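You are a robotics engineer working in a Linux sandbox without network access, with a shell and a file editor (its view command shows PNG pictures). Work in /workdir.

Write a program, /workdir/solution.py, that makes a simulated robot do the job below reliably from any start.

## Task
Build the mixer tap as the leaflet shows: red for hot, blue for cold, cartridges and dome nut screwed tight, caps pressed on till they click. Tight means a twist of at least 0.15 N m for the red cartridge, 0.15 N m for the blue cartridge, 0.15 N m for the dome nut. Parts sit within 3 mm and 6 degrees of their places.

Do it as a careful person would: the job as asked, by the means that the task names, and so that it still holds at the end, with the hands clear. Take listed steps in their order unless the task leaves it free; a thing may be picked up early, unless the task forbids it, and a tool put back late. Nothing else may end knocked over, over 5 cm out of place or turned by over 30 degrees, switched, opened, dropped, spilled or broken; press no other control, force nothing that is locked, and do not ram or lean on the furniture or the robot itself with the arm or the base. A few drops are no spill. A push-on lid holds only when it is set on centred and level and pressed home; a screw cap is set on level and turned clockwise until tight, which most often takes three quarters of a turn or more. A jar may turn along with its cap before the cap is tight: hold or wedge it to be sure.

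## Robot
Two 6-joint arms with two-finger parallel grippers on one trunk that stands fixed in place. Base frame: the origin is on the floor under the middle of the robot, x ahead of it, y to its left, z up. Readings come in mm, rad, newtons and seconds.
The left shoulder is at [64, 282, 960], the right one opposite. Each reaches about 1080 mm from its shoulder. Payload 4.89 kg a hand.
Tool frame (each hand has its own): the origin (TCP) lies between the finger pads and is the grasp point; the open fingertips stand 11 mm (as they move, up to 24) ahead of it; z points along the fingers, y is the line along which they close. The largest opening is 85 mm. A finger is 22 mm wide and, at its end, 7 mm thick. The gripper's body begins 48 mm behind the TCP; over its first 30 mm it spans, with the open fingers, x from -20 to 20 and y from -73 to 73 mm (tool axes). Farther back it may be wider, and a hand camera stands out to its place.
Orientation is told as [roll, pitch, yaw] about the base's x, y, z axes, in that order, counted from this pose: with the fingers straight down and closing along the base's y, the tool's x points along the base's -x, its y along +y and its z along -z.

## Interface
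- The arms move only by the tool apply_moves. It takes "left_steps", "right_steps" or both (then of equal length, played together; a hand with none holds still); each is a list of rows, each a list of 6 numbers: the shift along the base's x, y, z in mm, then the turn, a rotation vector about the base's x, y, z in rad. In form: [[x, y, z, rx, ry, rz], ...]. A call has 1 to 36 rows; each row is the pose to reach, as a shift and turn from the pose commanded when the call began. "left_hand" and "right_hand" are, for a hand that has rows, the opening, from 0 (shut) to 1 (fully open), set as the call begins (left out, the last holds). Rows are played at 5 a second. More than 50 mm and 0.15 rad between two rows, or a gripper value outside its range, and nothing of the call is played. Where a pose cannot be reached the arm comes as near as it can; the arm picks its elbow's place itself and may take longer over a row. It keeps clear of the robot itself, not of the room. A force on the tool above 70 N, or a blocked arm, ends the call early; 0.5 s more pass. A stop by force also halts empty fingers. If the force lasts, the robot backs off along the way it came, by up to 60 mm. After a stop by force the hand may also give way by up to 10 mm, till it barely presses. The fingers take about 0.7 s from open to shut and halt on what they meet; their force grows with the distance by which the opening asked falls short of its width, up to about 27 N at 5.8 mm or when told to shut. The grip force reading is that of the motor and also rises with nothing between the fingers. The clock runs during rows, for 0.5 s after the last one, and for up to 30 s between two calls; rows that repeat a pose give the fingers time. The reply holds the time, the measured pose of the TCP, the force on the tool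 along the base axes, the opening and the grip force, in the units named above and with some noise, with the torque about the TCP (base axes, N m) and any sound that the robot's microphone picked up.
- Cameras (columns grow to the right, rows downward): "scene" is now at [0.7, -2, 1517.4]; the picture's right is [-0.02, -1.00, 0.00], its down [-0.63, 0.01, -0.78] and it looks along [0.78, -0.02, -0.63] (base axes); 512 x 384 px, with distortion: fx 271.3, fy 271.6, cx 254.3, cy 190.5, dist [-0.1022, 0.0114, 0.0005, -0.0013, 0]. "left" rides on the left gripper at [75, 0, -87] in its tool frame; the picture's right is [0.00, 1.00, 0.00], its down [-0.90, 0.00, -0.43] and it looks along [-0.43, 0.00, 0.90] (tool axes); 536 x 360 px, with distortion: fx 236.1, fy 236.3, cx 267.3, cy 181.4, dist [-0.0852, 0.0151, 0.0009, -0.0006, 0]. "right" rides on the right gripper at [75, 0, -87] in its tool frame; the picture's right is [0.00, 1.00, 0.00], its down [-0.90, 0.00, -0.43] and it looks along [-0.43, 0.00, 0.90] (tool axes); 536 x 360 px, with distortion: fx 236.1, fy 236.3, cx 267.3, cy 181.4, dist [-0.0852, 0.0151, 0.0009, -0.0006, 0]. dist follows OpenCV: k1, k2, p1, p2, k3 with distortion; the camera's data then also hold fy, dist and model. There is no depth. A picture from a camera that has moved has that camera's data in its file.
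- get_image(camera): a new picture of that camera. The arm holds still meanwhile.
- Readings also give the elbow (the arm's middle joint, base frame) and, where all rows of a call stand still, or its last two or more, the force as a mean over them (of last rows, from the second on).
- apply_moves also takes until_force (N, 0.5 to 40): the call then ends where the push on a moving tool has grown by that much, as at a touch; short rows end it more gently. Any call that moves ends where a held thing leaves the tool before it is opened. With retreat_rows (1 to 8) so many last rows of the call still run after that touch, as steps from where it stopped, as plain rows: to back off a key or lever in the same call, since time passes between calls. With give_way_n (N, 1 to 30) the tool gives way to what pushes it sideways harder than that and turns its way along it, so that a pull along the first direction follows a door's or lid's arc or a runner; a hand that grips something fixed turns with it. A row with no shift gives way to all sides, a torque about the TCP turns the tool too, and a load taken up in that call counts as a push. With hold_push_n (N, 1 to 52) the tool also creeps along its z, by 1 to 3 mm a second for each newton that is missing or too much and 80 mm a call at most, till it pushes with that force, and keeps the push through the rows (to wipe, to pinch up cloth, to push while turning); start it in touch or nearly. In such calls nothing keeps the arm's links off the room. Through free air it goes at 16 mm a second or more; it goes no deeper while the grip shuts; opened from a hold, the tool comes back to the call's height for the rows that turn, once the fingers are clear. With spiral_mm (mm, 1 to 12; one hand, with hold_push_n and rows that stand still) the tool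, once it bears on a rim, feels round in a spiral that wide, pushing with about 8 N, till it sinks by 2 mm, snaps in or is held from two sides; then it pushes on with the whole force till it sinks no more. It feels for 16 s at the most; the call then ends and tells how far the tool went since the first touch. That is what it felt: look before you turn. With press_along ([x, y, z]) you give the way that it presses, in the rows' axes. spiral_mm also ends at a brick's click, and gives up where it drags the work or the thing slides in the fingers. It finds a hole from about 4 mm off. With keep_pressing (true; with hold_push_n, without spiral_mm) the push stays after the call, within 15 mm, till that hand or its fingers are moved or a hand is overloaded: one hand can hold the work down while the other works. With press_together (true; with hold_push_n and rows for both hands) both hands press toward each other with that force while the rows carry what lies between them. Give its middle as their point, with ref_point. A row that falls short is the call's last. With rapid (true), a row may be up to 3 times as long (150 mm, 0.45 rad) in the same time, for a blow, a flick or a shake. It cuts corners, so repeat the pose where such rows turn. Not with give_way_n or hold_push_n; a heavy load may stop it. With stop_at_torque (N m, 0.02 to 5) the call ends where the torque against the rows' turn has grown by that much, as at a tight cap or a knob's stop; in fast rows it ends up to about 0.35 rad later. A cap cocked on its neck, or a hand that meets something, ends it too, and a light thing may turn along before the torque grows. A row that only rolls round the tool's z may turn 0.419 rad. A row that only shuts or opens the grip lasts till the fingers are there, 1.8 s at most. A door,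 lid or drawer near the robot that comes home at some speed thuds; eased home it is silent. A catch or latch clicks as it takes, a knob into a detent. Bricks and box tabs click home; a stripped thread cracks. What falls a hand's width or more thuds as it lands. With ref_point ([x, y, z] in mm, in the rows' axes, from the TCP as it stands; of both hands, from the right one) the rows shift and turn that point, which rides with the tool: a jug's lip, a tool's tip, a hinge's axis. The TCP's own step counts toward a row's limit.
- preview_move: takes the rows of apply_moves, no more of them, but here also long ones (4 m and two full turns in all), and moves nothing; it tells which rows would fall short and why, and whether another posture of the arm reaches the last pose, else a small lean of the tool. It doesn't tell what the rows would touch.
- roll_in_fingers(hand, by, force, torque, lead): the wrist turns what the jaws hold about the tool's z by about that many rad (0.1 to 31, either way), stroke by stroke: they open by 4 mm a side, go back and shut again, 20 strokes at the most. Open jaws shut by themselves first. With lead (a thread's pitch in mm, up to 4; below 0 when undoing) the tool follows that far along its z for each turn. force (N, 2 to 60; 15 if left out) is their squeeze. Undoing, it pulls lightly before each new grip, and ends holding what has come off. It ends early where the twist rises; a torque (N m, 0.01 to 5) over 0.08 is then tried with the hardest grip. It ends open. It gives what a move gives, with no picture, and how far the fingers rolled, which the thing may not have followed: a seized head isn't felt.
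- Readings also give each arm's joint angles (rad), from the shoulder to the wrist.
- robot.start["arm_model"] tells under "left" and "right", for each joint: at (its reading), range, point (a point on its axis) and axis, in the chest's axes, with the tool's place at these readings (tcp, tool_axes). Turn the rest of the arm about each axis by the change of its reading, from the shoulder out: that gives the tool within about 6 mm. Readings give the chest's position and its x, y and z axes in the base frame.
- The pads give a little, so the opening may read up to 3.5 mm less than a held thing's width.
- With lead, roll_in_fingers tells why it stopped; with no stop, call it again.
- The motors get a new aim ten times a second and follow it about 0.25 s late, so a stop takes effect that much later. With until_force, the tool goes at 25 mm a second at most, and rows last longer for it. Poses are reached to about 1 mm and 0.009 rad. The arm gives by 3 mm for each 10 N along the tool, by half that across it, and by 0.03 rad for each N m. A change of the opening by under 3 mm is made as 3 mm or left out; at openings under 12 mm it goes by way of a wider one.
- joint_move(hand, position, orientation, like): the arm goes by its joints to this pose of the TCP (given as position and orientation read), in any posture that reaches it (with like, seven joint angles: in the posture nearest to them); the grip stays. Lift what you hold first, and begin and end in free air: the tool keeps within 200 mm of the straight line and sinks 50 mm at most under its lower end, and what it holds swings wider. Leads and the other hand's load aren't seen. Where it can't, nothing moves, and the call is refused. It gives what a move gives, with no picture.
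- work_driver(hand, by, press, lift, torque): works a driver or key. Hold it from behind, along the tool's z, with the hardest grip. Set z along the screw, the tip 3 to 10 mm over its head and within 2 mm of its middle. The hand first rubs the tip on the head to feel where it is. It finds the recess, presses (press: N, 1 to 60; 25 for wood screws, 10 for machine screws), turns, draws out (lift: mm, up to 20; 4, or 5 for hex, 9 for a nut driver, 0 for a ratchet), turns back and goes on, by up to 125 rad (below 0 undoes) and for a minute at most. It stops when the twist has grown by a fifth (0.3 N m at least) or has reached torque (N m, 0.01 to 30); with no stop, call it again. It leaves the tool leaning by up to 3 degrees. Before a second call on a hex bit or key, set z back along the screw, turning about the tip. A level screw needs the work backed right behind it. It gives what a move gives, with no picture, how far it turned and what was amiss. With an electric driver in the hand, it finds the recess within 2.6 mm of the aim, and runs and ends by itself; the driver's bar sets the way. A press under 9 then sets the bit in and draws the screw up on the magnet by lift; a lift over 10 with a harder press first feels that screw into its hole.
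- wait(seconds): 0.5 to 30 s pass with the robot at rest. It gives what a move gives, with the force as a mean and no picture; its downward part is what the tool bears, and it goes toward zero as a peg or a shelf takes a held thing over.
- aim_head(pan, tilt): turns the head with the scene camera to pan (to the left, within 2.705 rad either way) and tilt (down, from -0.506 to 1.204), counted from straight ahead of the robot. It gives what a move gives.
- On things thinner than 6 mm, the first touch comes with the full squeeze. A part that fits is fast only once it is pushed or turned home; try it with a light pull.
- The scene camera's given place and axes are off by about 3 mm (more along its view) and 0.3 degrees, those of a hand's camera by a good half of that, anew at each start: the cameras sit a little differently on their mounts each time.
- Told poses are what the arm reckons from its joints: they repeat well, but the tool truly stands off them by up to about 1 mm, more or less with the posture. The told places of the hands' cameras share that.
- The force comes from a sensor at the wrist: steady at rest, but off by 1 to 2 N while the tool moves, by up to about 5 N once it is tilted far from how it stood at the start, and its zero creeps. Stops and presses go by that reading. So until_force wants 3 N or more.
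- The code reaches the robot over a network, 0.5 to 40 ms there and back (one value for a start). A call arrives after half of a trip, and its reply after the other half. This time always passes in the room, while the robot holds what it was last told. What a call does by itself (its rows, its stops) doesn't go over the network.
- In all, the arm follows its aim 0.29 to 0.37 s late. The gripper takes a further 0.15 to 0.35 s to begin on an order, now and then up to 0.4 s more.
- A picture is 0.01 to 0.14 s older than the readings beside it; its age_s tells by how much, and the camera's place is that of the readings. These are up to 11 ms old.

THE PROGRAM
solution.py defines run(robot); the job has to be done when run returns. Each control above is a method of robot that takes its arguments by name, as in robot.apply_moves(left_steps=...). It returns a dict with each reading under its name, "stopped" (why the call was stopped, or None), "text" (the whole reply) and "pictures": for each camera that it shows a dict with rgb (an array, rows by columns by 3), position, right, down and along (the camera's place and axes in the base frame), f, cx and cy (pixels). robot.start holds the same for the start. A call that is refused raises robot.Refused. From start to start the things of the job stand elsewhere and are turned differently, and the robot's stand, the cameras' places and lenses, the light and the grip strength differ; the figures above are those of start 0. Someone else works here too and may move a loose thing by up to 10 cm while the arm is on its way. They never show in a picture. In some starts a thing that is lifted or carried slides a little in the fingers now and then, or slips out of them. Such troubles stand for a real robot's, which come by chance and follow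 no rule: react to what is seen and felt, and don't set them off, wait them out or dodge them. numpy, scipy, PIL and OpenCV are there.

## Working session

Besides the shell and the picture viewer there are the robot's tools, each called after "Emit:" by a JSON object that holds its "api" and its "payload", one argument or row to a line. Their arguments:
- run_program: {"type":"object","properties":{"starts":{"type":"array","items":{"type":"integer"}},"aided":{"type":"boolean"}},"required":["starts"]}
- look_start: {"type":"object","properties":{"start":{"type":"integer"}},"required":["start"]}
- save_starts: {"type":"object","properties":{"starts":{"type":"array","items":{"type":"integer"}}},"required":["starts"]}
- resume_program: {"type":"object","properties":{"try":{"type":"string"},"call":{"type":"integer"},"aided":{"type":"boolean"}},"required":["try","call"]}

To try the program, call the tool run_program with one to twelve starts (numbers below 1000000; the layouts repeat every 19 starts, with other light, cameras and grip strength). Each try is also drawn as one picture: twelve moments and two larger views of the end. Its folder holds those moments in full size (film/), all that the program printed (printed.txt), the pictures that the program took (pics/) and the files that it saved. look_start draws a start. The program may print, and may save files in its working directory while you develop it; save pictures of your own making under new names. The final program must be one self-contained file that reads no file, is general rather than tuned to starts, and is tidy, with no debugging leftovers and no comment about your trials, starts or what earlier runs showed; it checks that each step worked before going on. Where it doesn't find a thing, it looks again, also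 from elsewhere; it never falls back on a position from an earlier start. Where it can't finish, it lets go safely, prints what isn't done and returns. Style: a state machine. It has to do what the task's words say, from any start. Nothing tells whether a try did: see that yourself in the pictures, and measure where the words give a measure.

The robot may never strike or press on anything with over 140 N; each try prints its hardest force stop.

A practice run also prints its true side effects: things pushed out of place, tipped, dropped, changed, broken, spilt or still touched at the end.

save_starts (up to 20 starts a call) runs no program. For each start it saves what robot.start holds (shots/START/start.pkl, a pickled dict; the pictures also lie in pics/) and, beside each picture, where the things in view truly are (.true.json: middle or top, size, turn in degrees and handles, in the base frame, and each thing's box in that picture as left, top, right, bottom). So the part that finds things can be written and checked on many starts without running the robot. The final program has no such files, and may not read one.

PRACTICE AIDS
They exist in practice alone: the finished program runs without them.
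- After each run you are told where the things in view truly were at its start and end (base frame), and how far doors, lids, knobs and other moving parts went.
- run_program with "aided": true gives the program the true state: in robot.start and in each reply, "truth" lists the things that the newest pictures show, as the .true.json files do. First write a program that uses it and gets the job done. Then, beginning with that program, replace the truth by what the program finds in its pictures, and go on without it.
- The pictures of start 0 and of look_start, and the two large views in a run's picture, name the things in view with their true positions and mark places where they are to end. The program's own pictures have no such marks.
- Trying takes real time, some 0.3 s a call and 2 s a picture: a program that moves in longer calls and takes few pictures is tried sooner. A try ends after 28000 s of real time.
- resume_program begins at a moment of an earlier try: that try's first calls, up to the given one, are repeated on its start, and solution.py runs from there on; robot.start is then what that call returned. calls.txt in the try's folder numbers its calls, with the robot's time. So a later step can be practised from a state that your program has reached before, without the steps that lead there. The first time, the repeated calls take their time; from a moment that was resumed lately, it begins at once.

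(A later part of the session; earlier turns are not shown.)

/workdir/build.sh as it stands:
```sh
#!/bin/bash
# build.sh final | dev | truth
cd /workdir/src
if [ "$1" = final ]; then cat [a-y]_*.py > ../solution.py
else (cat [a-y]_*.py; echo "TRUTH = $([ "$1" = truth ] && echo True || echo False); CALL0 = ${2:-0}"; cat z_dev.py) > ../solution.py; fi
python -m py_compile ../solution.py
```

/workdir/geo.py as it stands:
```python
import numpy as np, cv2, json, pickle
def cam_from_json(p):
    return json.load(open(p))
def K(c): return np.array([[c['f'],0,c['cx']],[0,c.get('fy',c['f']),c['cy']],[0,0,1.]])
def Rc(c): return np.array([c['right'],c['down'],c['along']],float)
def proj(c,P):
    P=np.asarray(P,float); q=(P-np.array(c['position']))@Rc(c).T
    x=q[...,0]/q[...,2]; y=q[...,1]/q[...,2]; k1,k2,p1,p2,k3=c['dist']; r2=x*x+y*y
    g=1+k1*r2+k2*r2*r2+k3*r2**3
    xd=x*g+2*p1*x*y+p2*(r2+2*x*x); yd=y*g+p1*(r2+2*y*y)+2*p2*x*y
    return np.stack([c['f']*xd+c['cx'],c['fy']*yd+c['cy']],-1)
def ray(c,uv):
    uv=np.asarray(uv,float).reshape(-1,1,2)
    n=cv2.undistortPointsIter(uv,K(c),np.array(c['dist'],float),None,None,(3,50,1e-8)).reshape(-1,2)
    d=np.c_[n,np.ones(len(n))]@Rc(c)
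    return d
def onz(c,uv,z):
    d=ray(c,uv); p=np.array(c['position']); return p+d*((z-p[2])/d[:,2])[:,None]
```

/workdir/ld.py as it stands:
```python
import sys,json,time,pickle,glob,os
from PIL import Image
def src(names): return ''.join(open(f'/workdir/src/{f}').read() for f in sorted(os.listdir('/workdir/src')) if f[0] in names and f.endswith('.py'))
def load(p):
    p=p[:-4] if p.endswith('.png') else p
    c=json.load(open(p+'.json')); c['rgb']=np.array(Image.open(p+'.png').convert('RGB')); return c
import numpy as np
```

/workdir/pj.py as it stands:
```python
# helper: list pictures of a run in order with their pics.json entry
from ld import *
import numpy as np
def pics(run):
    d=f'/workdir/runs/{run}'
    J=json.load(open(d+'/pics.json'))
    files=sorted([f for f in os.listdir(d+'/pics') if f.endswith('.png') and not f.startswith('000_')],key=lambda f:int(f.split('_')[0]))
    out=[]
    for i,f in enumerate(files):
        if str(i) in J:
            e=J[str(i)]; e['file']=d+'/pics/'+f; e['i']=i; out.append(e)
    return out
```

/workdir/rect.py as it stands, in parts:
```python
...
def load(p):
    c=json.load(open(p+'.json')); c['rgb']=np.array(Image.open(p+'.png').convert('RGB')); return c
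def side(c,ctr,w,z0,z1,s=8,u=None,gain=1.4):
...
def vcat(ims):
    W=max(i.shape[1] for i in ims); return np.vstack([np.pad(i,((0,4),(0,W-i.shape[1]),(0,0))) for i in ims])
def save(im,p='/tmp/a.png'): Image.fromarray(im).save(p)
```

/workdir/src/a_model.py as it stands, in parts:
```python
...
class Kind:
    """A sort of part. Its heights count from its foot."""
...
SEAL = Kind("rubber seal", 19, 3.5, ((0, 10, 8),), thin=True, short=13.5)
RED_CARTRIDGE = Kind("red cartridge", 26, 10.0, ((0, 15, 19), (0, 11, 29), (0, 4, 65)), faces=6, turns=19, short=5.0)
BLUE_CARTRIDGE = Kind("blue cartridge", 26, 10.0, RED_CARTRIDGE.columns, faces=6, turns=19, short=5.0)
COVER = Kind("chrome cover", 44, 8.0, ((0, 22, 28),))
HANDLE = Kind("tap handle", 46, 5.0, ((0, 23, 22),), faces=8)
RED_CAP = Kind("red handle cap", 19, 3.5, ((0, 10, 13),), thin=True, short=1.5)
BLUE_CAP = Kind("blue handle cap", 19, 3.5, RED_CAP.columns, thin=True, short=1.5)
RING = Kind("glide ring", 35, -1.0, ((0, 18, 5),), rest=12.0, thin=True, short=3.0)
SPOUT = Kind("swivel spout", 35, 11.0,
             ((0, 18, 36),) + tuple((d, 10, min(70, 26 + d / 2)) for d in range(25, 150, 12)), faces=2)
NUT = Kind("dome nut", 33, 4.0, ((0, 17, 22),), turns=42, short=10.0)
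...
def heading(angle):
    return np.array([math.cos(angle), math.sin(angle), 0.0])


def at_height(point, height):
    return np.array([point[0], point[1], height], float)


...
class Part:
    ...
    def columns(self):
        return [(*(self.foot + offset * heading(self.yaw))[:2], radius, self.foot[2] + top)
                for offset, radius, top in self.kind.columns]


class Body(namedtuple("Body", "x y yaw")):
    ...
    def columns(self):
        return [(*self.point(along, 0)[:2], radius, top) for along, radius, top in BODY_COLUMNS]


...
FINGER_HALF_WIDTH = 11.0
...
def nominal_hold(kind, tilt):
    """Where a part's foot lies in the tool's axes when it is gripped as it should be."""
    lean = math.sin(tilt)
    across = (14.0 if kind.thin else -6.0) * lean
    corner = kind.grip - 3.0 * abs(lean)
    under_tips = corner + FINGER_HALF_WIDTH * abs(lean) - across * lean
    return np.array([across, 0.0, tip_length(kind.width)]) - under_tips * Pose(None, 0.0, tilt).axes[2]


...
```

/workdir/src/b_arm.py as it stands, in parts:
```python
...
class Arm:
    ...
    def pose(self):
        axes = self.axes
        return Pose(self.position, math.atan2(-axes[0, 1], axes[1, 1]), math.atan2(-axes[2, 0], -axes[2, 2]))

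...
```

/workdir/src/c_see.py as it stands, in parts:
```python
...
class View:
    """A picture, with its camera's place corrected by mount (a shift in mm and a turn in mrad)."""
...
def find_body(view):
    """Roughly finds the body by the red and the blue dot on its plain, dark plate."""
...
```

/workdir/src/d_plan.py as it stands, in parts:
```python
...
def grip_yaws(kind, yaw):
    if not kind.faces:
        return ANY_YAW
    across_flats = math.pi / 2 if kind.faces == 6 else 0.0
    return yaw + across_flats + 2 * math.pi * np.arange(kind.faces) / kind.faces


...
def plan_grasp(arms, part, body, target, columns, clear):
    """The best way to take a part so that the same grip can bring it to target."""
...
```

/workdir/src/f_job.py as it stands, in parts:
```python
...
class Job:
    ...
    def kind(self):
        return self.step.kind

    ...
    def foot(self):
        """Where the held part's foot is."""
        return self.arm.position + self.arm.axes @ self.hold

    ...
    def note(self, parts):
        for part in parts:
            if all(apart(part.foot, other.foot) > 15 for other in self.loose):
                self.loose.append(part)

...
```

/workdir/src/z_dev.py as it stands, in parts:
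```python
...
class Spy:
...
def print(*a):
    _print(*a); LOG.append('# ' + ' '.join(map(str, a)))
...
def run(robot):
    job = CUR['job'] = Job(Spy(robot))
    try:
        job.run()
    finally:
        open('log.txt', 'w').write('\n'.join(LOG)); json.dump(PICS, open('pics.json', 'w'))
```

View /tmp/a.png

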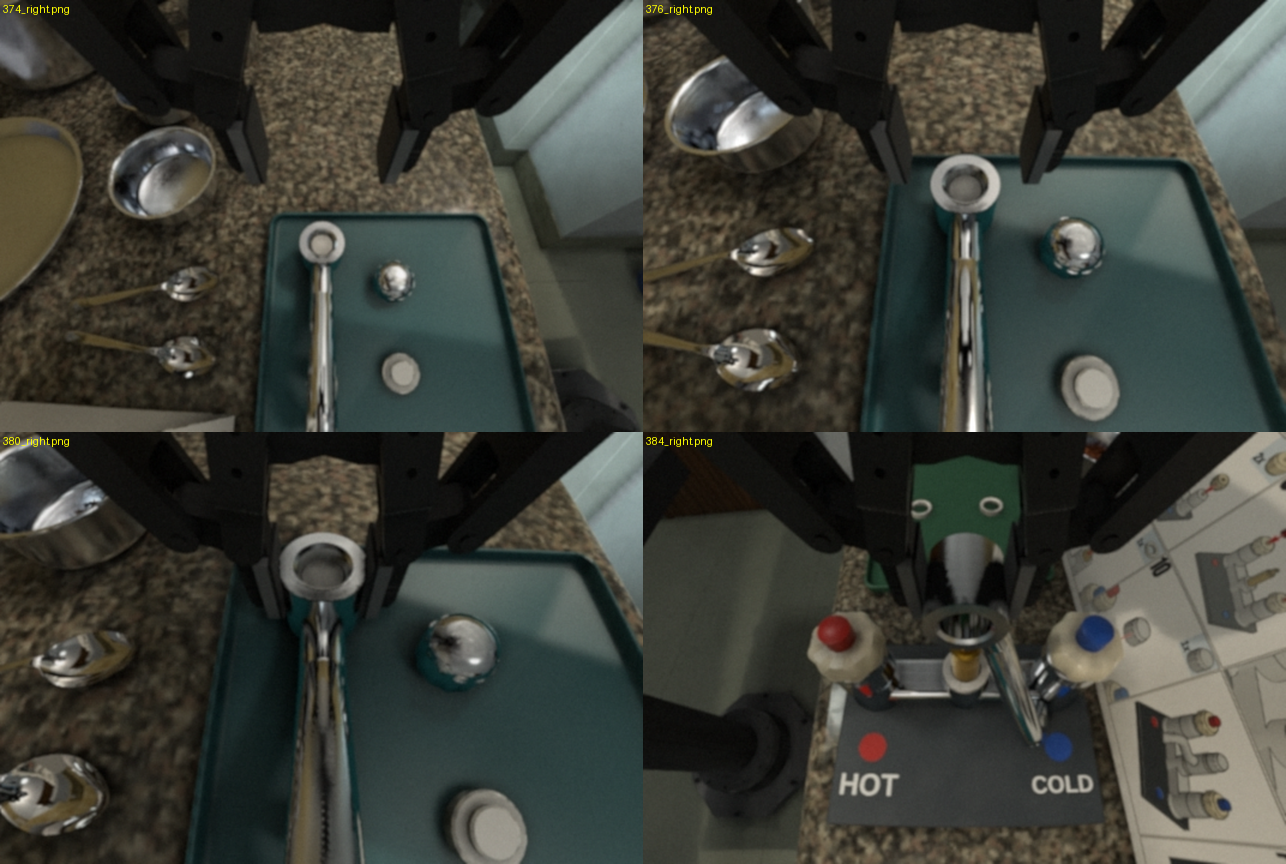

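```bash
cd /workdir && python -c "
from pj import *
from rect import side,top,hcat,vcat,save
P=pics('013_start0')
t=[t for t in P[79]['truth'] if 'spout' in t['name']][0]; print(t)
for e in P:
    if e['truth'] and any('spout' in t['name'] for t in e['truth']) and e['done']<11:
        t=[t for t in e['truth'] if 'spout' in t['name']][0]
        c=load(e['file'])
        print(e['i'],e['file'][-14:],e['state'],np.round(c['position']),t['box'] if 'box' in t else '')
"
```

```text
{'name': 'swivel spout', 'centre': [843.0, -339.0, 899.0], 'size': [35.0, 167.0, 70.0], 'yaw': 180.0, 'tilt': 0, 'foot_top_z': [863.0, 934.0]}
0 s/004_left.png survey [ 852.   -5. 1111.] 
1 s/006_left.png survey [ 761.  -15. 1112.] 
2 s/009_left.png survey [ 704.  -31. 1112.] 
3 s/011_left.png survey [ 733.  -95. 1112.] 
4 s/014_left.png survey [ 813. -121. 1111.] 
5 /022_right.png survey [ 808.  -72. 1112.] 
6 /025_right.png survey [ 768.  -70. 1112.] 
7 /027_right.png survey [ 765. -135. 1112.] 
8 /030_right.png survey [ 783. -134. 1112.] 
9 /032_right.png survey [ 858.  -93. 1112.] 
10 s/040_left.png survey [ 763.  211. 1146.] 
11 /044_right.png survey [ 760. -317. 1148.] 
12 /046_right.png pick [ 647. -290. 1100.] 
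13 /049_right.png pick [ 648. -290.  996.] 
14 /053_right.png pick [ 648. -290.  980.] 
15 /057_right.png carry [ 662.  -48. 1101.] 
16 /061_right.png insert [ 642.  -67. 1032.] 
17 /066_right.png check [ 642.  -67. 1100.] 
18 /068_right.png pick [ 639. -235. 1094.] 
19 /070_right.png pick [ 640. -234.  989.] 
20 /075_right.png pick [ 640. -234.  973.] 
21 /079_right.png carry [ 684.  -76. 1093.] 
22 /082_right.png insert [ 784.  -77. 1026.] 
23 /087_right.png check [ 784.  -77. 1093.] 
24 s/091_left.png pick [ 771.  228. 1099.] 
25 s/093_left.png pick [ 771.  228. 1051.] 
26 s/098_left.png pick [771. 228. 983.] 
27 s/102_left.png carry [ 668.  -62. 1099.] 
28 s/105_left.png insert [ 651.   -5. 1036.] 
29 s/152_left.png check [ 669.   16. 1098.] 
30 /155_right.png pick [ 662.  144. 1090.] 
31 /157_right.png pick [ 663.  143. 1038.] 
32 /162_right.png pick [663. 143. 972.] 
33 /165_right.png carry [ 674.  -82. 1089.] 
34 /168_right.png insert [ 774.  -82. 1025.] 
35 /175_right.png screw [ 724. -163. 1097.] 
36 /228_right.png check [ 849. -135. 1097.] 
37 /230_right.png pick [ 679.   72. 1103.] 
38 /232_right.png pick [ 679.   73. 1013.] 
39 /236_right.png pick [679.  73. 982.] 
40 /239_right.png carry [ 682.  -47. 1104.] 
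41 /242_right.png insert [ 642.  -66. 1092.] 
42 /248_right.png check [ 642.  -66. 1104.] 
43 s/251_left.png pick [ 646.  269. 1082.] 
44 s/253_left.png pick [646. 270. 992.] 
45 s/257_left.png pick [646. 269. 960.] 
46 s/260_left.png carry [ 710.  -42. 1081.] 
47 s/263_left.png insert [ 772.  -15. 1071.] 
48 s/270_left.png check [ 768.  -15. 1080.] 
49 s/272_left.png pick [ 761.  271. 1102.] 
50 s/274_left.png pick [ 762.  270. 1005.] 
51 s/278_left.png pick [761. 270. 976.] 
52 s/282_left.png carry [ 685.  -47. 1102.] 
53 s/285_left.png insert [ 640.  -38. 1087.] 
54 s/290_left.png check [ 640.  -37. 1102.] 
55 s/292_left.png pick [ 736.  110. 1082.] 
56 s/294_left.png pick [736. 110. 985.] 
57 s/298_left.png pick [736. 110. 956.] 
58 s/302_left.png carry [ 650.  -62. 1081.] 
59 s/305_left.png insert [ 766.  -43. 1068.] 
60 s/310_left.png check [ 766.  -44. 1081.] 
61 /313_right.png pick [ 648. -391. 1104.] 
62 /315_right.png pick [ 648. -391. 1001.] 
63 /319_right.png pick [ 648. -392.  979.] 
64 /323_right.png carry [ 663.  -46. 1104.] 
65 /326_right.png insert [ 642.  -67. 1090.] 
66 /332_right.png check [ 645.  -66. 1105.] 
67 /334_right.png pick [ 640. -335. 1102.] 
68 /336_right.png pick [ 640. -335.  994.] 
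69 /340_right.png pick [ 640. -335.  972.] 
70 /344_right.png carry [ 684.  -76. 1102.] 
71 /347_right.png insert [ 784.  -77. 1084.] 
72 /352_right.png check [ 784.  -77. 1102.] 
73 /354_right.png pick [ 707. -310. 1109.] 
74 /356_right.png pick [ 706. -309.  999.] 
75 /360_right.png pick [ 707. -310.  982.] 
76 /363_right.png carry [ 697.  -50. 1109.] 
77 /366_right.png insert [ 718.  -70. 1082.] 
78 /372_right.png check [ 718.  -71. 1110.] 
```

```bash
cd /workdir && python -c "
from pj import *
from rect import side,top,hcat,vcat,save
P=pics('013_start0')
ims=[]
for i in (20,69,75):
    c=load(P[i]['file'])
    ims.append(side(c,[843,-405+75,0],100,855,945,s=6,u=np.array([0,1.])))
save(vcat(ims))
"
```

```text
(no output)
```

View /tmp/a.png

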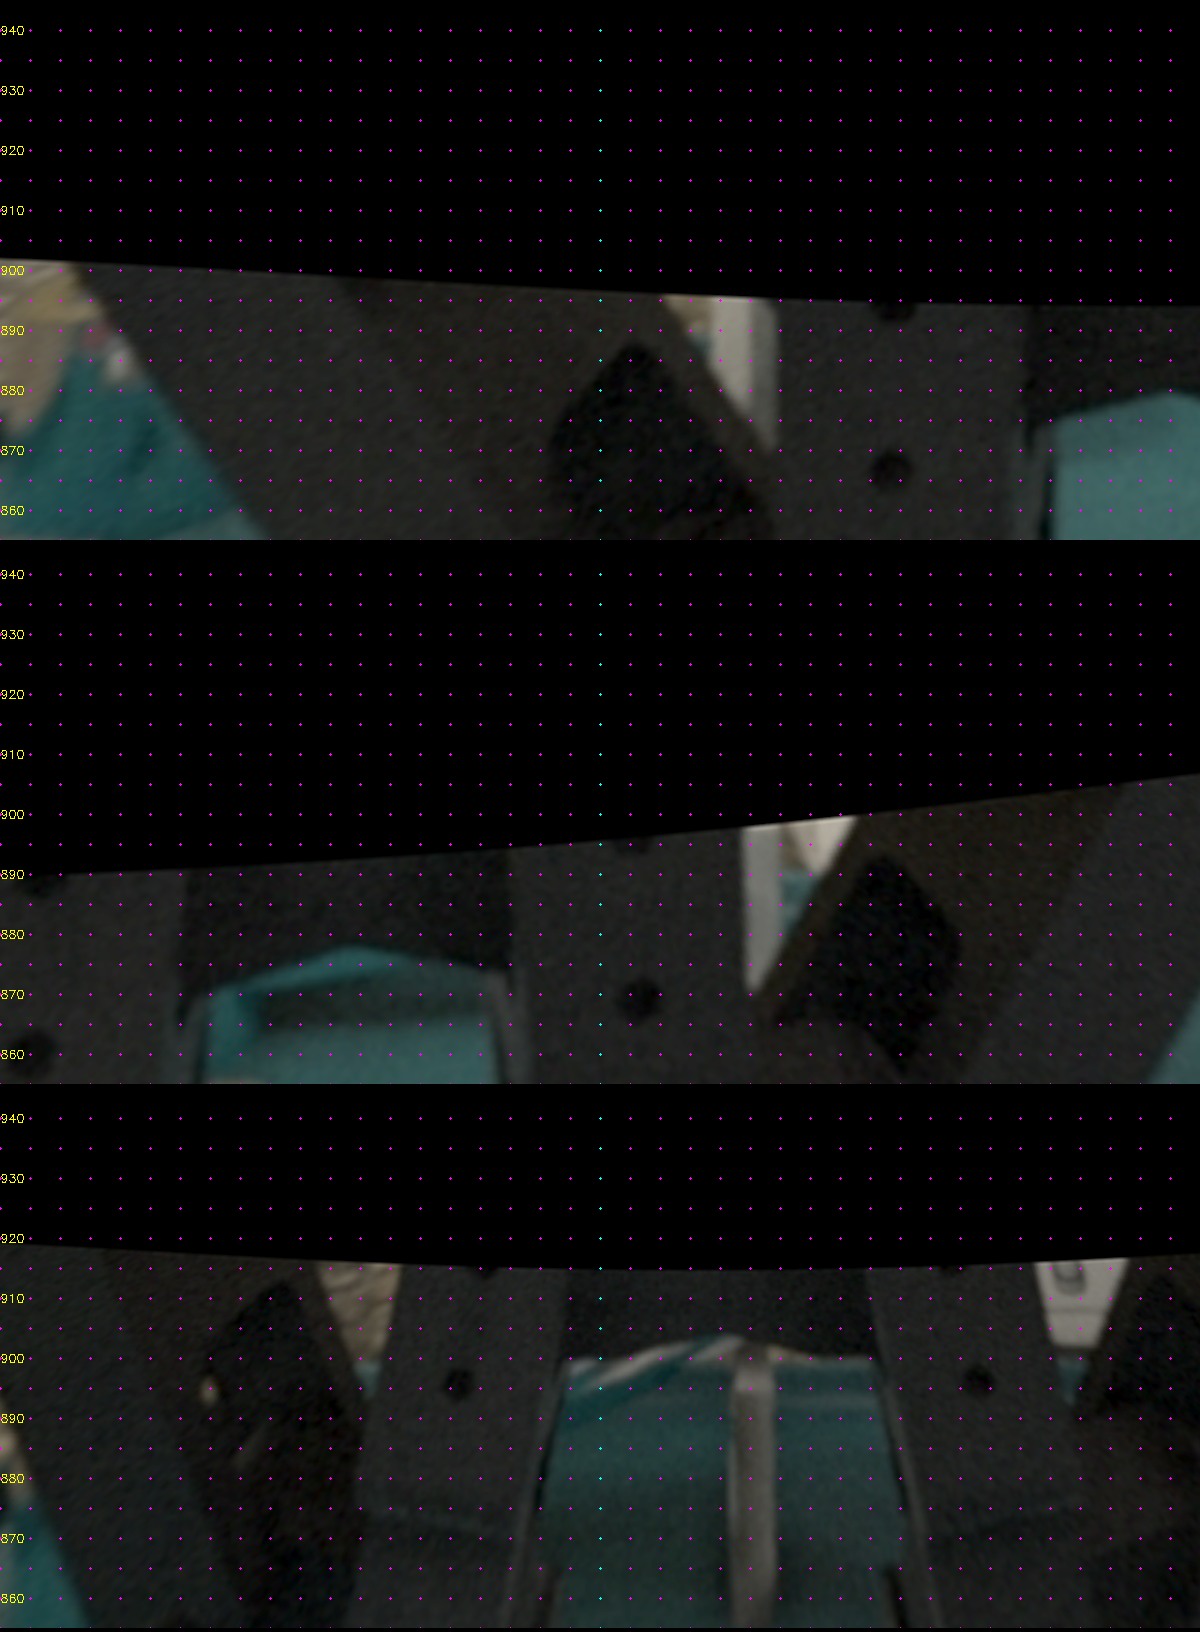

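```bash
cd /workdir && python -c "
from pj import *
from rect import side,top,hcat,vcat,save
P=pics('013_start0')
ims=[]
for i in (73,18,61):
    c=load(P[i]['file'])
    ims.append(side(c,[843,-405+75,0],100,855,945,s=4,u=np.array([0,1.])))
c=load('shots/0/pics/000_scene') if os.path.exists('shots/0/pics/000_scene.png') else load('start0/pics/000_scene')
ims.append(side(c,[843,-405+75,0],100,855,945,s=4,u=np.array([0,1.])))
save(vcat(ims))
"; ls runs/010_start8/pics | tr '\n' ' '
```

```text
249_scene.json 249_scene.png 252_right.json 252_right.png 254_right.json 254_right.png 259_right.json 259_right.png 261_right.json 261_right.png 268_right.json 268_right.png 272_right.json 272_right.png 273_scene.json 273_scene.png 276_right.json 276_right.png 278_right.json 278_right.png 283_right.json 283_right.png 285_right.json 285_right.png 289_right.json 289_right.png 294_right.json 294_right.png 295_scene.json 295_scene.png 298_right.json 298_right.png 300_right.json 300_right.png 305_right.json 305_right.png 307_right.json 307_right.png 310_right.json 310_right.png 315_right.json 315_right.png 316_scene.json 316_scene.png 319_right.json 319_right.png 321_right.json 321_right.png 326_right.json 326_right.png 328_right.json 328_right.png 331_right.json 331_right.png 333_right.json 333_right.png 334_scene.json 334_scene.png 336_scene.json 336_scene.png 338_scene.json 338_scene.png 340_scene.json 340_scene.png 342_scene.json 342_scene.png 344_scene.json 344_scene.png 346_scene.json 346_scene.png 348_scene.json 348_scene.png 350_scene.json 350_scene.png 353_right.json 353_right.png 354_scene.json 354_scene.png 356_right.json 356_right.png 
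```

View /tmp/a.png

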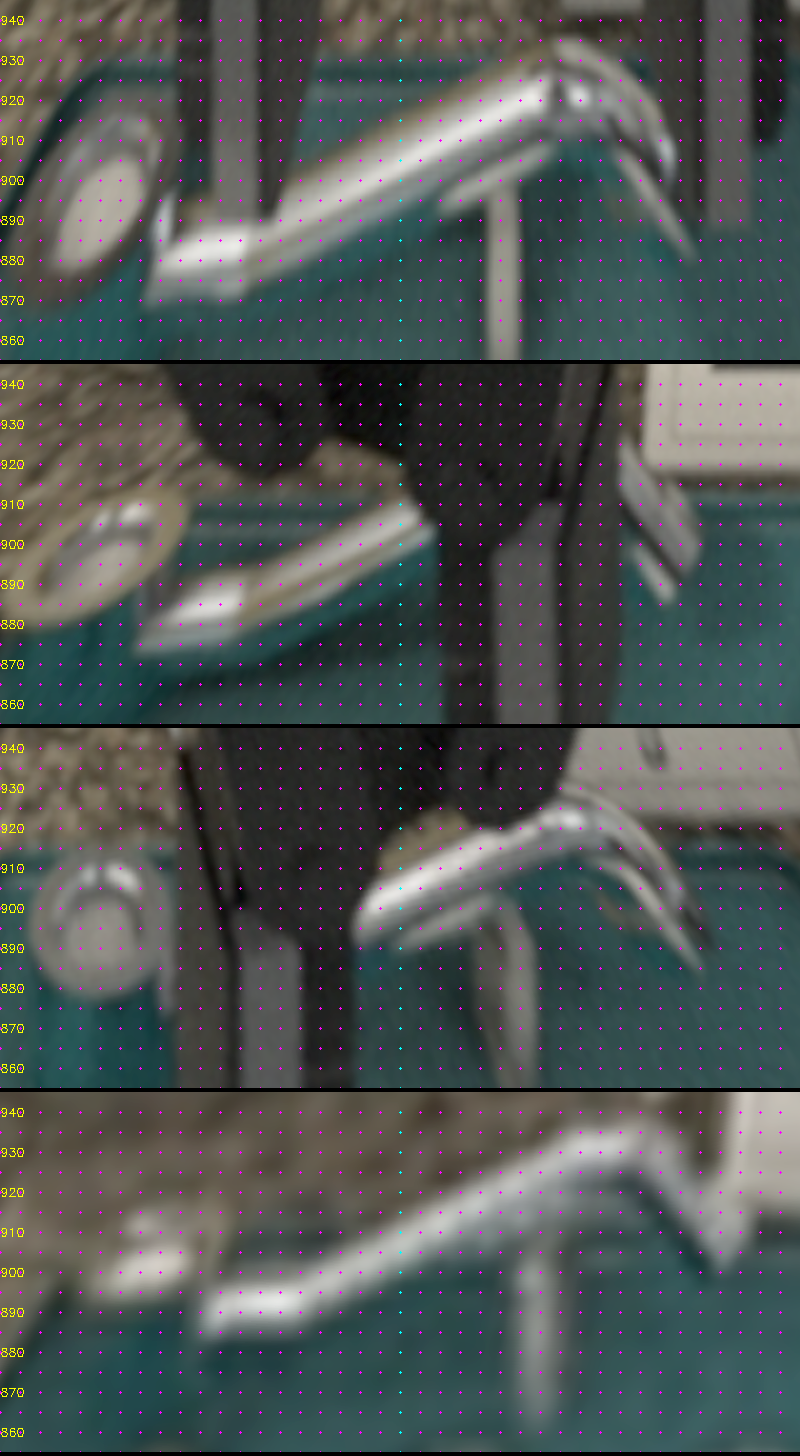

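```bash
cd /workdir && python - <<'E'
import re
def sub(f,a,b):
    s=open(f).read(); assert a in s,(f,a); open(f,'w').write(s.replace(a,b))
sub('src/a_model.py','''SPOUT = Kind("swivel spout", 35, 11.0,
             ((0, 18, 36),) + tuple((d, 10, min(70, 26 + d / 2)) for d in range(25, 150, 12)), faces=2)''',
'''SPOUT = Kind("swivel spout", 35, 28.5,
             ((0, 18, 36),) + tuple((d, 10, min(70, 15 + d / 2)) for d in range(25, 150, 12)), faces=2)''')
sub('src/d_plan.py','''    across_flats = math.pi / 2 if kind.faces == 6 else 0.0
''','''    across_flats = 0.0 if kind is HANDLE else math.pi / 2
''')
sub('src/z_dev.py','''    job = CUR['job'] = Job(Spy(robot))
''','''    job = CUR['job'] = Job(Spy(robot))
    job.done = FIRST
''')
sub('build.sh','CALL0 = ${2:-0}"','CALL0 = 0; FIRST = ${2:-0}"')
E
cat > plan19.py <<'E'
from ld import *
exec(src('abcdf'))
import pickle
KINDS = {k.name: k for k in (SEAL, RED_CARTRIDGE, BLUE_CARTRIDGE, COVER, HANDLE, RED_CAP, BLUE_CAP, RING, SPOUT, NUT)}
def truth_parts(truth):
    out = []
    for t in truth or []:
        if t['name'] in KINDS:
            k = KINDS[t['name']]; y = math.radians(t.get('yaw', 0)); p = at_height(t['centre'], t['foot_top_z'][0] - 860)
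            if k is SPOUT: y -= math.pi / 2; p -= 66 * heading(y); p[2] += 1
            if abs(p[2] - k.rest) < 2: p[2] = k.rest
            out.append(Part(k, p, y))
    return out
class R: pass
def setup(s):
    r=R(); r.start=pickle.load(open(f'/workdir/shots/{s}/start.pkl','rb'))
    job=Job(r); job.body=find_body(View(r.start['pictures']['scene'],860))
    T=[]
    for f in glob.glob(f'/workdir/shots/{s}/pics/*.true.json'):
        t=json.load(open(f)); T+= t if isinstance(t,list) else t['things']
    job.note(truth_parts(T))
    return job
if __name__=='__main__':
  for s in range(19):
    job=setup(s); job.done=11
    sp=[p for p in job.loose if p.kind is SPOUT]
    if not sp: print(s,'no spout',len(job.loose)); continue
    job.loose=[p for p in job.loose if p.kind in (SPOUT,NUT,RING)]
    g=plan_grasp(job.arms,sp[0],job.body,job.target,job.columns(sp[0]),job.clear)
    print(s,np.round(job.body,1),sp[0].foot.round(),g.arm and g.arm.side,g.pose and (round(g.pose.yaw,2),round(math.degrees(g.pose.tilt))),round(g.cost,1))
E
python plan19.py
```

```text
0 [ 7.988e+02 -3.700e+01 -1.000e-01] [ 843. -405.    4.] right (np.float64(6.28), 0) 2.0
1 [795.9 -13.9  -1.7] [ 795. -365.    4.] right (np.float64(6.28), 0) 0.9
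2 [ 680.2 -104.9   -3.1] [ 732. -409.    4.] right (np.float64(6.27), 0) 0.3
3 [794.1  78.1  -1.5] [ 787. -273.    4.] right (np.float64(6.25), 14) 8.2
4 [ 790.1 -116.1   -1.6] [ 785. -482.    4.] right (np.float64(6.25), 0) 1.1
5 [758.1 -62.9  -1.5] [ 789. -426.    4.] right (np.float64(0.02), 0) 1.1
6 [790.1  -8.3  -1.6] [ 795. -366.    4.] right (np.float64(6.28), 0) 0.9
7 [ 647.8 -167.9    0. ] [ 745. -515.    4.] right (np.float64(3.14), 0) 2.1
8 [659.4  37.1  -0. ] [ 737. -340.    4.] right (np.float64(6.27), 0) 1.9
9 [748.1  19.1  -1.5] [ 742. -319.    4.] right (np.float64(6.27), 0) 0.9
10 [779.1 -13.6  -1.5] [ 795. -365.    4.] right (np.float64(6.28), 0) 0.9
11 [705.9 -13.   -1.5] [ 732. -399.    4.] right (np.float64(6.28), 0) 1.0
12 [762.  -67.6  -1.6] [ 795. -415.    4.] right (np.float64(6.28), 0) 1.0
13 [847.  -31.8  -1.6] [ 845. -365.    4.] right (np.float64(6.28), 10) 6.2
14 [834.1  32.9  -1.6] [ 844. -308.    4.] right (np.float64(6.28), 18) 10.3
15 [732.1 -83.9   3. ] [ 790. -392.    4.] right (np.float64(6.27), 0) 0.4
16 [814.  -62.5  -1.6] [ 841. -448.    4.] right (np.float64(6.27), 0) 1.0
17 [ 784.8 -119.7   -1.7] [ 795. -465.    4.] right (np.float64(6.28), 0) 1.0
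18 [843.  -17.8  -1.6] [ 836. -365.    4.] right (np.float64(6.27), 10) 6.2
```

```bash
cd /workdir && python - <<'E'
def sub(f,a,b):
    s=open(f).read(); assert a in s,(f,a); open(f,'w').write(s.replace(a,b))
sub('src/a_model.py','''    under_tips = corner + FINGER_HALF_WIDTH * abs(lean) - across * lean
''','''    under_tips = kind.grip if kind is SPOUT else corner + FINGER_HALF_WIDTH * abs(lean) - across * lean
''')
sub('src/a_model.py','''    across = (14.0 if kind.thin else -6.0) * lean
''','''    across = (0.0 if kind is SPOUT else 14.0 if kind.thin else -6.0) * lean
''')
E
./build.sh truth 10
```

```text
(no output)
```

Emit:
{"api": "run_program", "payload": {
  "starts": [0,3,14,2],
  "aided": true
}}

```text
start 0: the program ran to its end; ended at 372 s after 157 calls; force stops 0; side effects: none; picture: runs/014_start0/film.png
truly, at the start (base frame, mm): mixer body middle [787.0, -81.0, 912.0], turned -3.0 degrees; rubber seal middle [724.0, -235.0, 868.0], turned 180.0 degrees; chrome cover middle [745.0, 270.0, 878.0], turned 180.0 degrees; tap handle middle [835.0, 270.0, 875.0], turned 180.0 degrees; glide ring middle [784.0, -240.0, 874.0], turned 180.0 degrees; rubber seal middle [723.0, -290.0, 868.0], turned 180.0 degrees; chrome cover middle [745.0, 110.0, 878.0], turned 180.0 degrees; tap handle middle [835.0, 110.0, 875.0], turned 180.0 degrees; glide ring middle [783.0, -310.0, 874.0], turned 180.0 degrees; swivel spout middle [843.0, -339.0, 899.0], turned 180.0 degrees; red cartridge middle [835.0, 190.0, 897.0], turned 180.0 degrees; red handle cap middle [723.0, -405.0, 870.0], turned 180.0 degrees; blue cartridge middle [745.0, 190.0, 897.0], turned 180.0 degrees; blue handle cap middle [723.0, -350.0, 870.0], turned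 180.0 degrees; dome nut middle [783.0, -380.0, 875.0], turned 180.0 degrees; kitchen scale tare button middle [714.0, 375.0, 879.0], slid to -0.0 (shut 0.0, open 2.0)
truly, at the end (base frame, mm): mixer body middle [787.0, -81.0, 912.0], turned -3.0 degrees; chrome cover middle [745.0, 270.0, 878.0], turned 180.0 degrees; tap handle middle [835.0, 270.0, 875.0], turned 180.0 degrees; chrome cover middle [745.0, 110.0, 878.0], turned 180.0 degrees; tap handle middle [835.0, 110.0, 875.0], turned 180.0 degrees; swivel spout middle [785.0, -113.0, 944.0], turned -3.0 degrees; red cartridge middle [835.0, 190.0, 897.0], turned 180.0 degrees; red handle cap middle [723.0, -405.0, 870.0], turned 180.0 degrees; blue cartridge middle [745.0, 190.0, 897.0], turned 180.0 degrees; blue handle cap middle [723.0, -350.0, 870.0], turned 180.0 degrees; dome nut middle [789.0, -46.0, 964.0], turned -144.0 degrees; kitchen scale middle [800.0, 430.0, 869.0], turned -90.0 degrees; teal tray middle [788.0, -320.0, 881.0], turned -90.0 degrees; potato middle [760.0, 640.0, 886.0], turned 180.0 degrees
truly, parts that move: kitchen scale tare button slides from 0 (shut) to 2 (open) mm: -0 at the start, -0 to -0 on the way, -0 at the end
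misfit 0.17084445189803565 4
misfit 0.19884632327156737 5
cal [([0.0, -0.6, -2.8, -0.2, 2.0, -0.3], np.float64(859.12)), ([0.4, -0.4, -1.0, -2.9, -1.0, -0.8], np.float64(860.16))] [ 7.8796e+02 -4.5780e+01 -5.0000e-02] 14
insert glide ring r 0 [ 0.  -0.3  0.2] RELEASE
spiral [ 1.2 -0.5  8. ]
insert swivel spout r 0 [ 1.4 -0.3 -0.1] RELEASE
insert glide ring r 10 [ 0.2 -0.2  0.3] RELEASE
insert dome nut r 0 [ 0.6 -0.4  0.3] START_THREAD
pull True 2.94
stroke 8.79 False 0.018
stroke 14.64 False 0.031
stroke 20.49 False 0.021
stroke 26.34 False 0.043
stroke 32.19 False 0.031
stroke 38.01 True 0.18
stroke 38.17 True 0.13
stroke 38.21 True 0.27
The tap is built.

start 3: the program ran to its end; ended at 396 s after 168 calls; force stops 0; side effects: none; picture: runs/014_start3/film.png
truly, at the start (base frame, mm): mixer body middle [756.0, 78.0, 912.0], turned -88.0 degrees; rubber seal middle [673.0, -98.0, 868.0], turned 178.0 degrees; chrome cover middle [688.0, 411.0, 878.0], turned -179.0 degrees; tap handle middle [778.0, 414.0, 875.0], turned -179.0 degrees; glide ring middle [733.0, -105.0, 874.0], turned 178.0 degrees; rubber seal middle [671.0, -153.0, 868.0], turned 178.0 degrees; chrome cover middle [692.0, 252.0, 878.0], turned -179.0 degrees; tap handle middle [782.0, 254.0, 875.0], turned -179.0 degrees; glide ring middle [730.0, -175.0, 874.0], turned 178.0 degrees; swivel spout middle [789.0, -207.0, 899.0], turned 178.0 degrees; red cartridge middle [780.0, 334.0, 897.0], turned -179.0 degrees; red handle cap middle [666.0, -268.0, 870.0], turned 178.0 degrees; blue cartridge middle [690.0, 332.0, 897.0], turned -179.0 degrees; blue handle cap middle [668.0, -213.0, 870.0], turned 178.0 degrees; dome nut middle [727.0, -245.0, 875.0], turned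 178.0 degrees; teal tray middle [735.0, -186.0, 881.0], turned -92.0 degrees
truly, at the end (base frame, mm): mixer body middle [756.0, 78.0, 912.0], turned -88.0 degrees; rubber seal middle [673.0, -98.0, 868.0], turned 178.0 degrees; chrome cover middle [688.0, 411.0, 878.0], turned -179.0 degrees; tap handle middle [778.0, 414.0, 875.0], turned -179.0 degrees; glide ring middle [791.0, 79.0, 909.0], turned 157.0 degrees; rubber seal middle [671.0, -153.0, 868.0], turned 178.0 degrees; chrome cover middle [692.0, 252.0, 878.0], turned -179.0 degrees; tap handle middle [782.0, 254.0, 875.0], turned -179.0 degrees; glide ring middle [791.0, 79.0, 950.0], turned -163.0 degrees; swivel spout middle [724.0, 77.0, 944.0], turned -88.0 degrees; red cartridge middle [780.0, 334.0, 897.0], turned -179.0 degrees; blue cartridge middle [690.0, 332.0, 897.0], turned -179.0 degrees; blue handle cap middle [668.0, -213.0, 870.0], turned 178.0 degrees; dome nut middle [791.0, 79.0, 964.0], turned -153.0 degrees; green tray middle [735.0, 333.0, 866.0], turned -89.0 degrees; kitchen scale middle [750.0, 580.0, 869.0], turned -90.0 degrees
truly, parts that move: kitchen scale tare button slides from 0 (shut) to 2 (open) mm: -0 at the start, -0 to -0 on the way, -0 at the end
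misfit 0.1540215165799423 5
misfit 0.1765582032318207 5
cal [([-1.5, -0.3, 1.3, -0.0, 0.3, -3.6], np.float64(859.56)), ([0.7, -0.6, 0.5, -2.0, 2.5, 0.3], np.float64(859.56))] [792.2   77.29  -1.54] 14
insert glide ring l 0 [0.2 0.5 0.2] RELEASE
spiral [-1.1  0.1 37.9]
insert swivel spout r 10 [-1.7  1.5 -0.1] RELEASE
insert glide ring r 5 [-0.2  0.1  0.5] RELEASE
insert dome nut r 5 [-0.6  1.1  0.7] START_THREAD
pull True 0.9
stroke 6.75 False 0.03
stroke 12.59 False 0.03
stroke 18.45 False 0.02
stroke 24.3 False 0.03
stroke 30.14 False 0.04
stroke 35.99 False 0.03
stroke 37.46 True 0.15
stroke 37.64 True 0.04
stroke 37.76 True 0.28
The tap is built.

start 14: the program ran to its end; ended at 375 s after 166 calls; force stops 0; side effects: none; picture: runs/014_start14/film.png
truly, at the start (base frame, mm): mixer body middle [798.0, 35.0, 912.0], turned -92.0 degrees; rubber seal middle [725.0, -138.0, 868.0], turned 180.0 degrees; chrome cover middle [745.0, 370.0, 878.0], turned -180.0 degrees; tap handle middle [835.0, 370.0, 875.0], turned -180.0 degrees; glide ring middle [785.0, -143.0, 874.0], turned 180.0 degrees; rubber seal middle [724.0, -193.0, 868.0], turned 180.0 degrees; chrome cover middle [745.0, 210.0, 878.0], turned -180.0 degrees; tap handle middle [835.0, 210.0, 875.0], turned -180.0 degrees; glide ring middle [784.0, -213.0, 874.0], turned 180.0 degrees; swivel spout middle [844.0, -242.0, 899.0], turned 180.0 degrees; red cartridge middle [835.0, 290.0, 897.0], turned 180.0 degrees; red handle cap middle [724.0, -308.0, 870.0], turned 180.0 degrees; blue cartridge middle [745.0, 290.0, 897.0], turned 180.0 degrees; blue handle cap middle [724.0, -253.0, 870.0], turned 180.0 degrees; dome nut middle [784.0, -283.0, 875.0], turned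 180.0 degrees; kitchen scale tare button middle [714.0, 475.0, 879.0], slid to -0.0 (shut 0.0, open 2.0)
truly, at the end (base frame, mm): mixer body middle [799.0, 35.0, 912.0], turned -92.0 degrees; rubber seal middle [725.0, -138.0, 868.0], turned 180.0 degrees; chrome cover middle [745.0, 370.0, 878.0], turned -180.0 degrees; tap handle middle [835.0, 370.0, 875.0], turned -180.0 degrees; glide ring middle [834.0, 34.0, 909.0], turned -133.0 degrees; rubber seal middle [724.0, -193.0, 868.0], turned 180.0 degrees; chrome cover middle [745.0, 210.0, 878.0], turned -180.0 degrees; tap handle middle [835.0, 210.0, 875.0], turned -180.0 degrees; glide ring middle [833.0, 33.0, 950.0], turned -172.0 degrees; swivel spout middle [767.0, 37.0, 944.0], turned -93.0 degrees; red cartridge middle [835.0, 290.0, 897.0], turned 180.0 degrees; red handle cap middle [724.0, -308.0, 870.0], turned 180.0 degrees; blue cartridge middle [745.0, 290.0, 897.0], turned 180.0 degrees; blue handle cap middle [724.0, -253.0, 870.0], turned 180.0 degrees; dome nut middle [833.0, 33.0, 964.0], turned -160.0 degrees; kitchen scale middle [800.0, 530.0, 869.0], turned -90.0 degrees
truly, parts that move: kitchen scale tare button slides from 0 (shut) to 2 (open) mm: -0 at the start, -0 to -0 on the way, -0 at the end
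misfit 0.24306610812914187 5
misfit 0.18384425758532075 5
cal [([0.9, 0.8, -3.2, -3.2, -1.6, -2.9], np.float64(860.46)), ([-0.5, 0.9, -2.7, -0.4, 0.9, 3.4], np.float64(859.86))] [832.45  32.86  -1.61] 14
insert glide ring r 10 [0.5 0.4 0.4] RELEASE
spiral [ 0.8  0.4 21.1]
insert swivel spout r 14 [ 1.2  0.7 -0.2] RELEASE
insert glide ring r 10 [-0.3  0.1  0.4] RELEASE
insert dome nut r 10 [0.8 0.2 0.4] START_THREAD
pull True 0.89
stroke 6.74 False 0.03
stroke 12.59 False 0.028
stroke 18.44 False 0.027
stroke 24.29 False 0.061
stroke 30.14 False 0.04
stroke 35.99 False 0.036
stroke 37.47 True 0.16
stroke 37.67 True 0.09
stroke 37.88 True 0.29
The tap is built.

start 2: the program ran to its end; ended at 2150 s after 1540 calls; force stops 0; side effects: none; picture: runs/014_start2/film.png
truly, at the start (base frame, mm): mixer body middle [676.0, -74.0, 912.0], turned -175.0 degrees; rubber seal middle [616.0, -236.0, 868.0], turned 179.0 degrees; chrome cover middle [637.0, 281.0, 878.0], turned -180.0 degrees; tap handle middle [727.0, 282.0, 875.0], turned -180.0 degrees; glide ring middle [675.0, -243.0, 874.0], turned 179.0 degrees; rubber seal middle [614.0, -291.0, 868.0], turned 179.0 degrees; chrome cover middle [638.0, 121.0, 878.0], turned -180.0 degrees; tap handle middle [728.0, 122.0, 875.0], turned -180.0 degrees; glide ring middle [674.0, -313.0, 874.0], turned 179.0 degrees; swivel spout middle [733.0, -343.0, 899.0], turned 179.0 degrees; red cartridge middle [727.0, 202.0, 897.0], turned -180.0 degrees; red handle cap middle [611.0, -406.0, 870.0], turned 179.0 degrees; blue cartridge middle [637.0, 201.0, 897.0], turned -180.0 degrees; blue handle cap middle [613.0, -351.0, 870.0], turned 179.0 degrees; dome nut middle [672.0, -383.0, 875.0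], turned 179.0 degrees; green tray middle [682.0, 201.0, 866.0], turned -90.0 degrees
truly, at the end (base frame, mm): mixer body middle [676.0, -75.0, 912.0], turned -175.0 degrees; rubber seal middle [616.0, -236.0, 868.0], turned 179.0 degrees; chrome cover middle [637.0, 281.0, 878.0], turned -180.0 degrees; tap handle middle [727.0, 282.0, 875.0], turned -180.0 degrees; glide ring middle [679.0, -109.0, 950.0], turned -113.0 degrees; rubber seal middle [614.0, -291.0, 868.0], turned 179.0 degrees; chrome cover middle [638.0, 121.0, 878.0], turned -180.0 degrees; tap handle middle [728.0, 122.0, 875.0], turned -180.0 degrees; glide ring middle [679.0, -110.0, 909.0], turned -162.0 degrees; swivel spout middle [674.0, -43.0, 944.0], turned -175.0 degrees; red cartridge middle [727.0, 202.0, 897.0], turned -180.0 degrees; red handle cap middle [611.0, -406.0, 870.0], turned 179.0 degrees; blue cartridge middle [637.0, 201.0, 897.0], turned -180.0 degrees; blue handle cap middle [613.0, -351.0, 870.0], turned 179.0 degrees; dome nut middle [679.0, -110.0, 964.0], turned -144.0 degrees; kitchen scale tare button middle [614.0, 375.0, 879.0], slid to -0.0 (shut 0.0, open 2.0)
truly, parts that move: kitchen scale tare button slides from 0 (shut) to 2 (open) mm: -0 at the start, -0 to -0 on the way, -0 at the end
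 True 0.11
stroke 41.02 True 0.16
stroke 41.03 True 0.07
stroke 41.04 True 0.131
stroke 41.05 True 0.13
stroke 41.06 True 0.08
stroke 41.07 True 0.13
stroke 41.08 True 0.101
stroke 41.09 True 0.14
stroke 41.1 True 0.101
stroke 41.11 True 0.17
stroke 41.12 True 0.14
stroke 41.13 True 0.111
stroke 41.14 True 0.11
stroke 41.15 True 0.12
stroke 41.16 True 0.13
stroke 41.18 True 0.16
stroke 41.19 True 0.141
stroke 41.21 True 0.15
stroke 41.21 True 0.17
stroke 41.22 True 0.141
stroke 41.23 True 0.16
stroke 41.23 True 0.14
stroke 41.25 True 0.05
stroke 41.26 True 0.141
stroke 41.27 True 0.14
stroke 41.28 True 0.14
stroke 41.29 True 0.13
stroke 41.3 True 0.13
stroke 41.31 True 0.12
stroke 41.32 True 0.16
stroke 41.33 True 0.12
stroke 41.34 True 0.111
stroke 41.35 True 0.12
stroke 41.37 True 0.14
stroke 41.38 True 0.12
stroke 41.39 True 0.1
stroke 41.4 True 0.13
stroke 41.41 True 0.15
stroke 41.42 True 0.051
stroke 41.43 True 0.13
stroke 41.44 True 0.119
stroke 41.45 True 0.11
stroke 41.47 True 0.12
stroke 41.47 True 0.18
stroke 41.48 True 0.13
stroke 41.49 True 0.16
stroke 41.5 True 0.14
stroke 41.51 True 0.12
stroke 41.52 True 0.13
stroke 41.53 True 0.14
stroke 41.55 True 0.16
stroke 41.56 True 0.11
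stroke 41.58 True 0.13
stroke 41.59 True 0.161
stroke 41.6 True 0.141
stroke 41.62 True 0.12
stroke 41.63 True 0.14
stroke 41.64 True 0.149
stroke 41.65 True 0.05
stroke 41.66 True 0.149
stroke 41.67 True 0.131
stroke 41.68 True 0.12
stroke 41.7 True 0.11
stroke 41.71 True 0.15
stroke 41.72 True 0.149
stroke 41.73 True 0.13
stroke 41.74 True 0.15
stroke 41.75 True 0.14
stroke 41.77 True 0.121
stroke 41.78 True 0.17
stroke 41.78 True 0.15
stroke 41.8 True 0.11
stroke 41.8 True 0.14
stroke 41.82 True 0.16
stroke 41.83 True 0.14
stroke 41.84 True 0.13
stroke 41.85 True 0.18
stroke 41.86 True 0.099
stroke 41.87 True 0.12
stroke 41.87 True 0.12
stroke 41.89 True 0.14
stroke 41.9 True 0.17
stroke 41.91 True 0.15
stroke 41.92 True 0.1
stroke 41.93 True 0.14
stroke 41.94 True 0.121
stroke 41.95 True 0.13
stroke 41.96 True 0.18
stroke 41.97 True 0.121
stroke 41.98 True 0.13
stroke 41.99 True 0.12
stroke 42.0 True 0.12
stroke 42.02 True 0.11
stroke 42.03 True 0.16
stroke 42.04 True 0.16
stroke 42.05 True 0.13
stroke 42.06 True 0.14
stroke 42.07 True 0.15
stroke 42.08 True 0.131
stroke 42.09 True 0.14
stroke 42.11 True 0.16
stroke 42.12 True 0.14
stroke 42.13 True 0.099
stroke 42.14 True 0.12
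stroke 42.15 True 0.14
stroke 42.17 True 0.13
stroke 42.18 True 0.19
The tap is built.
```

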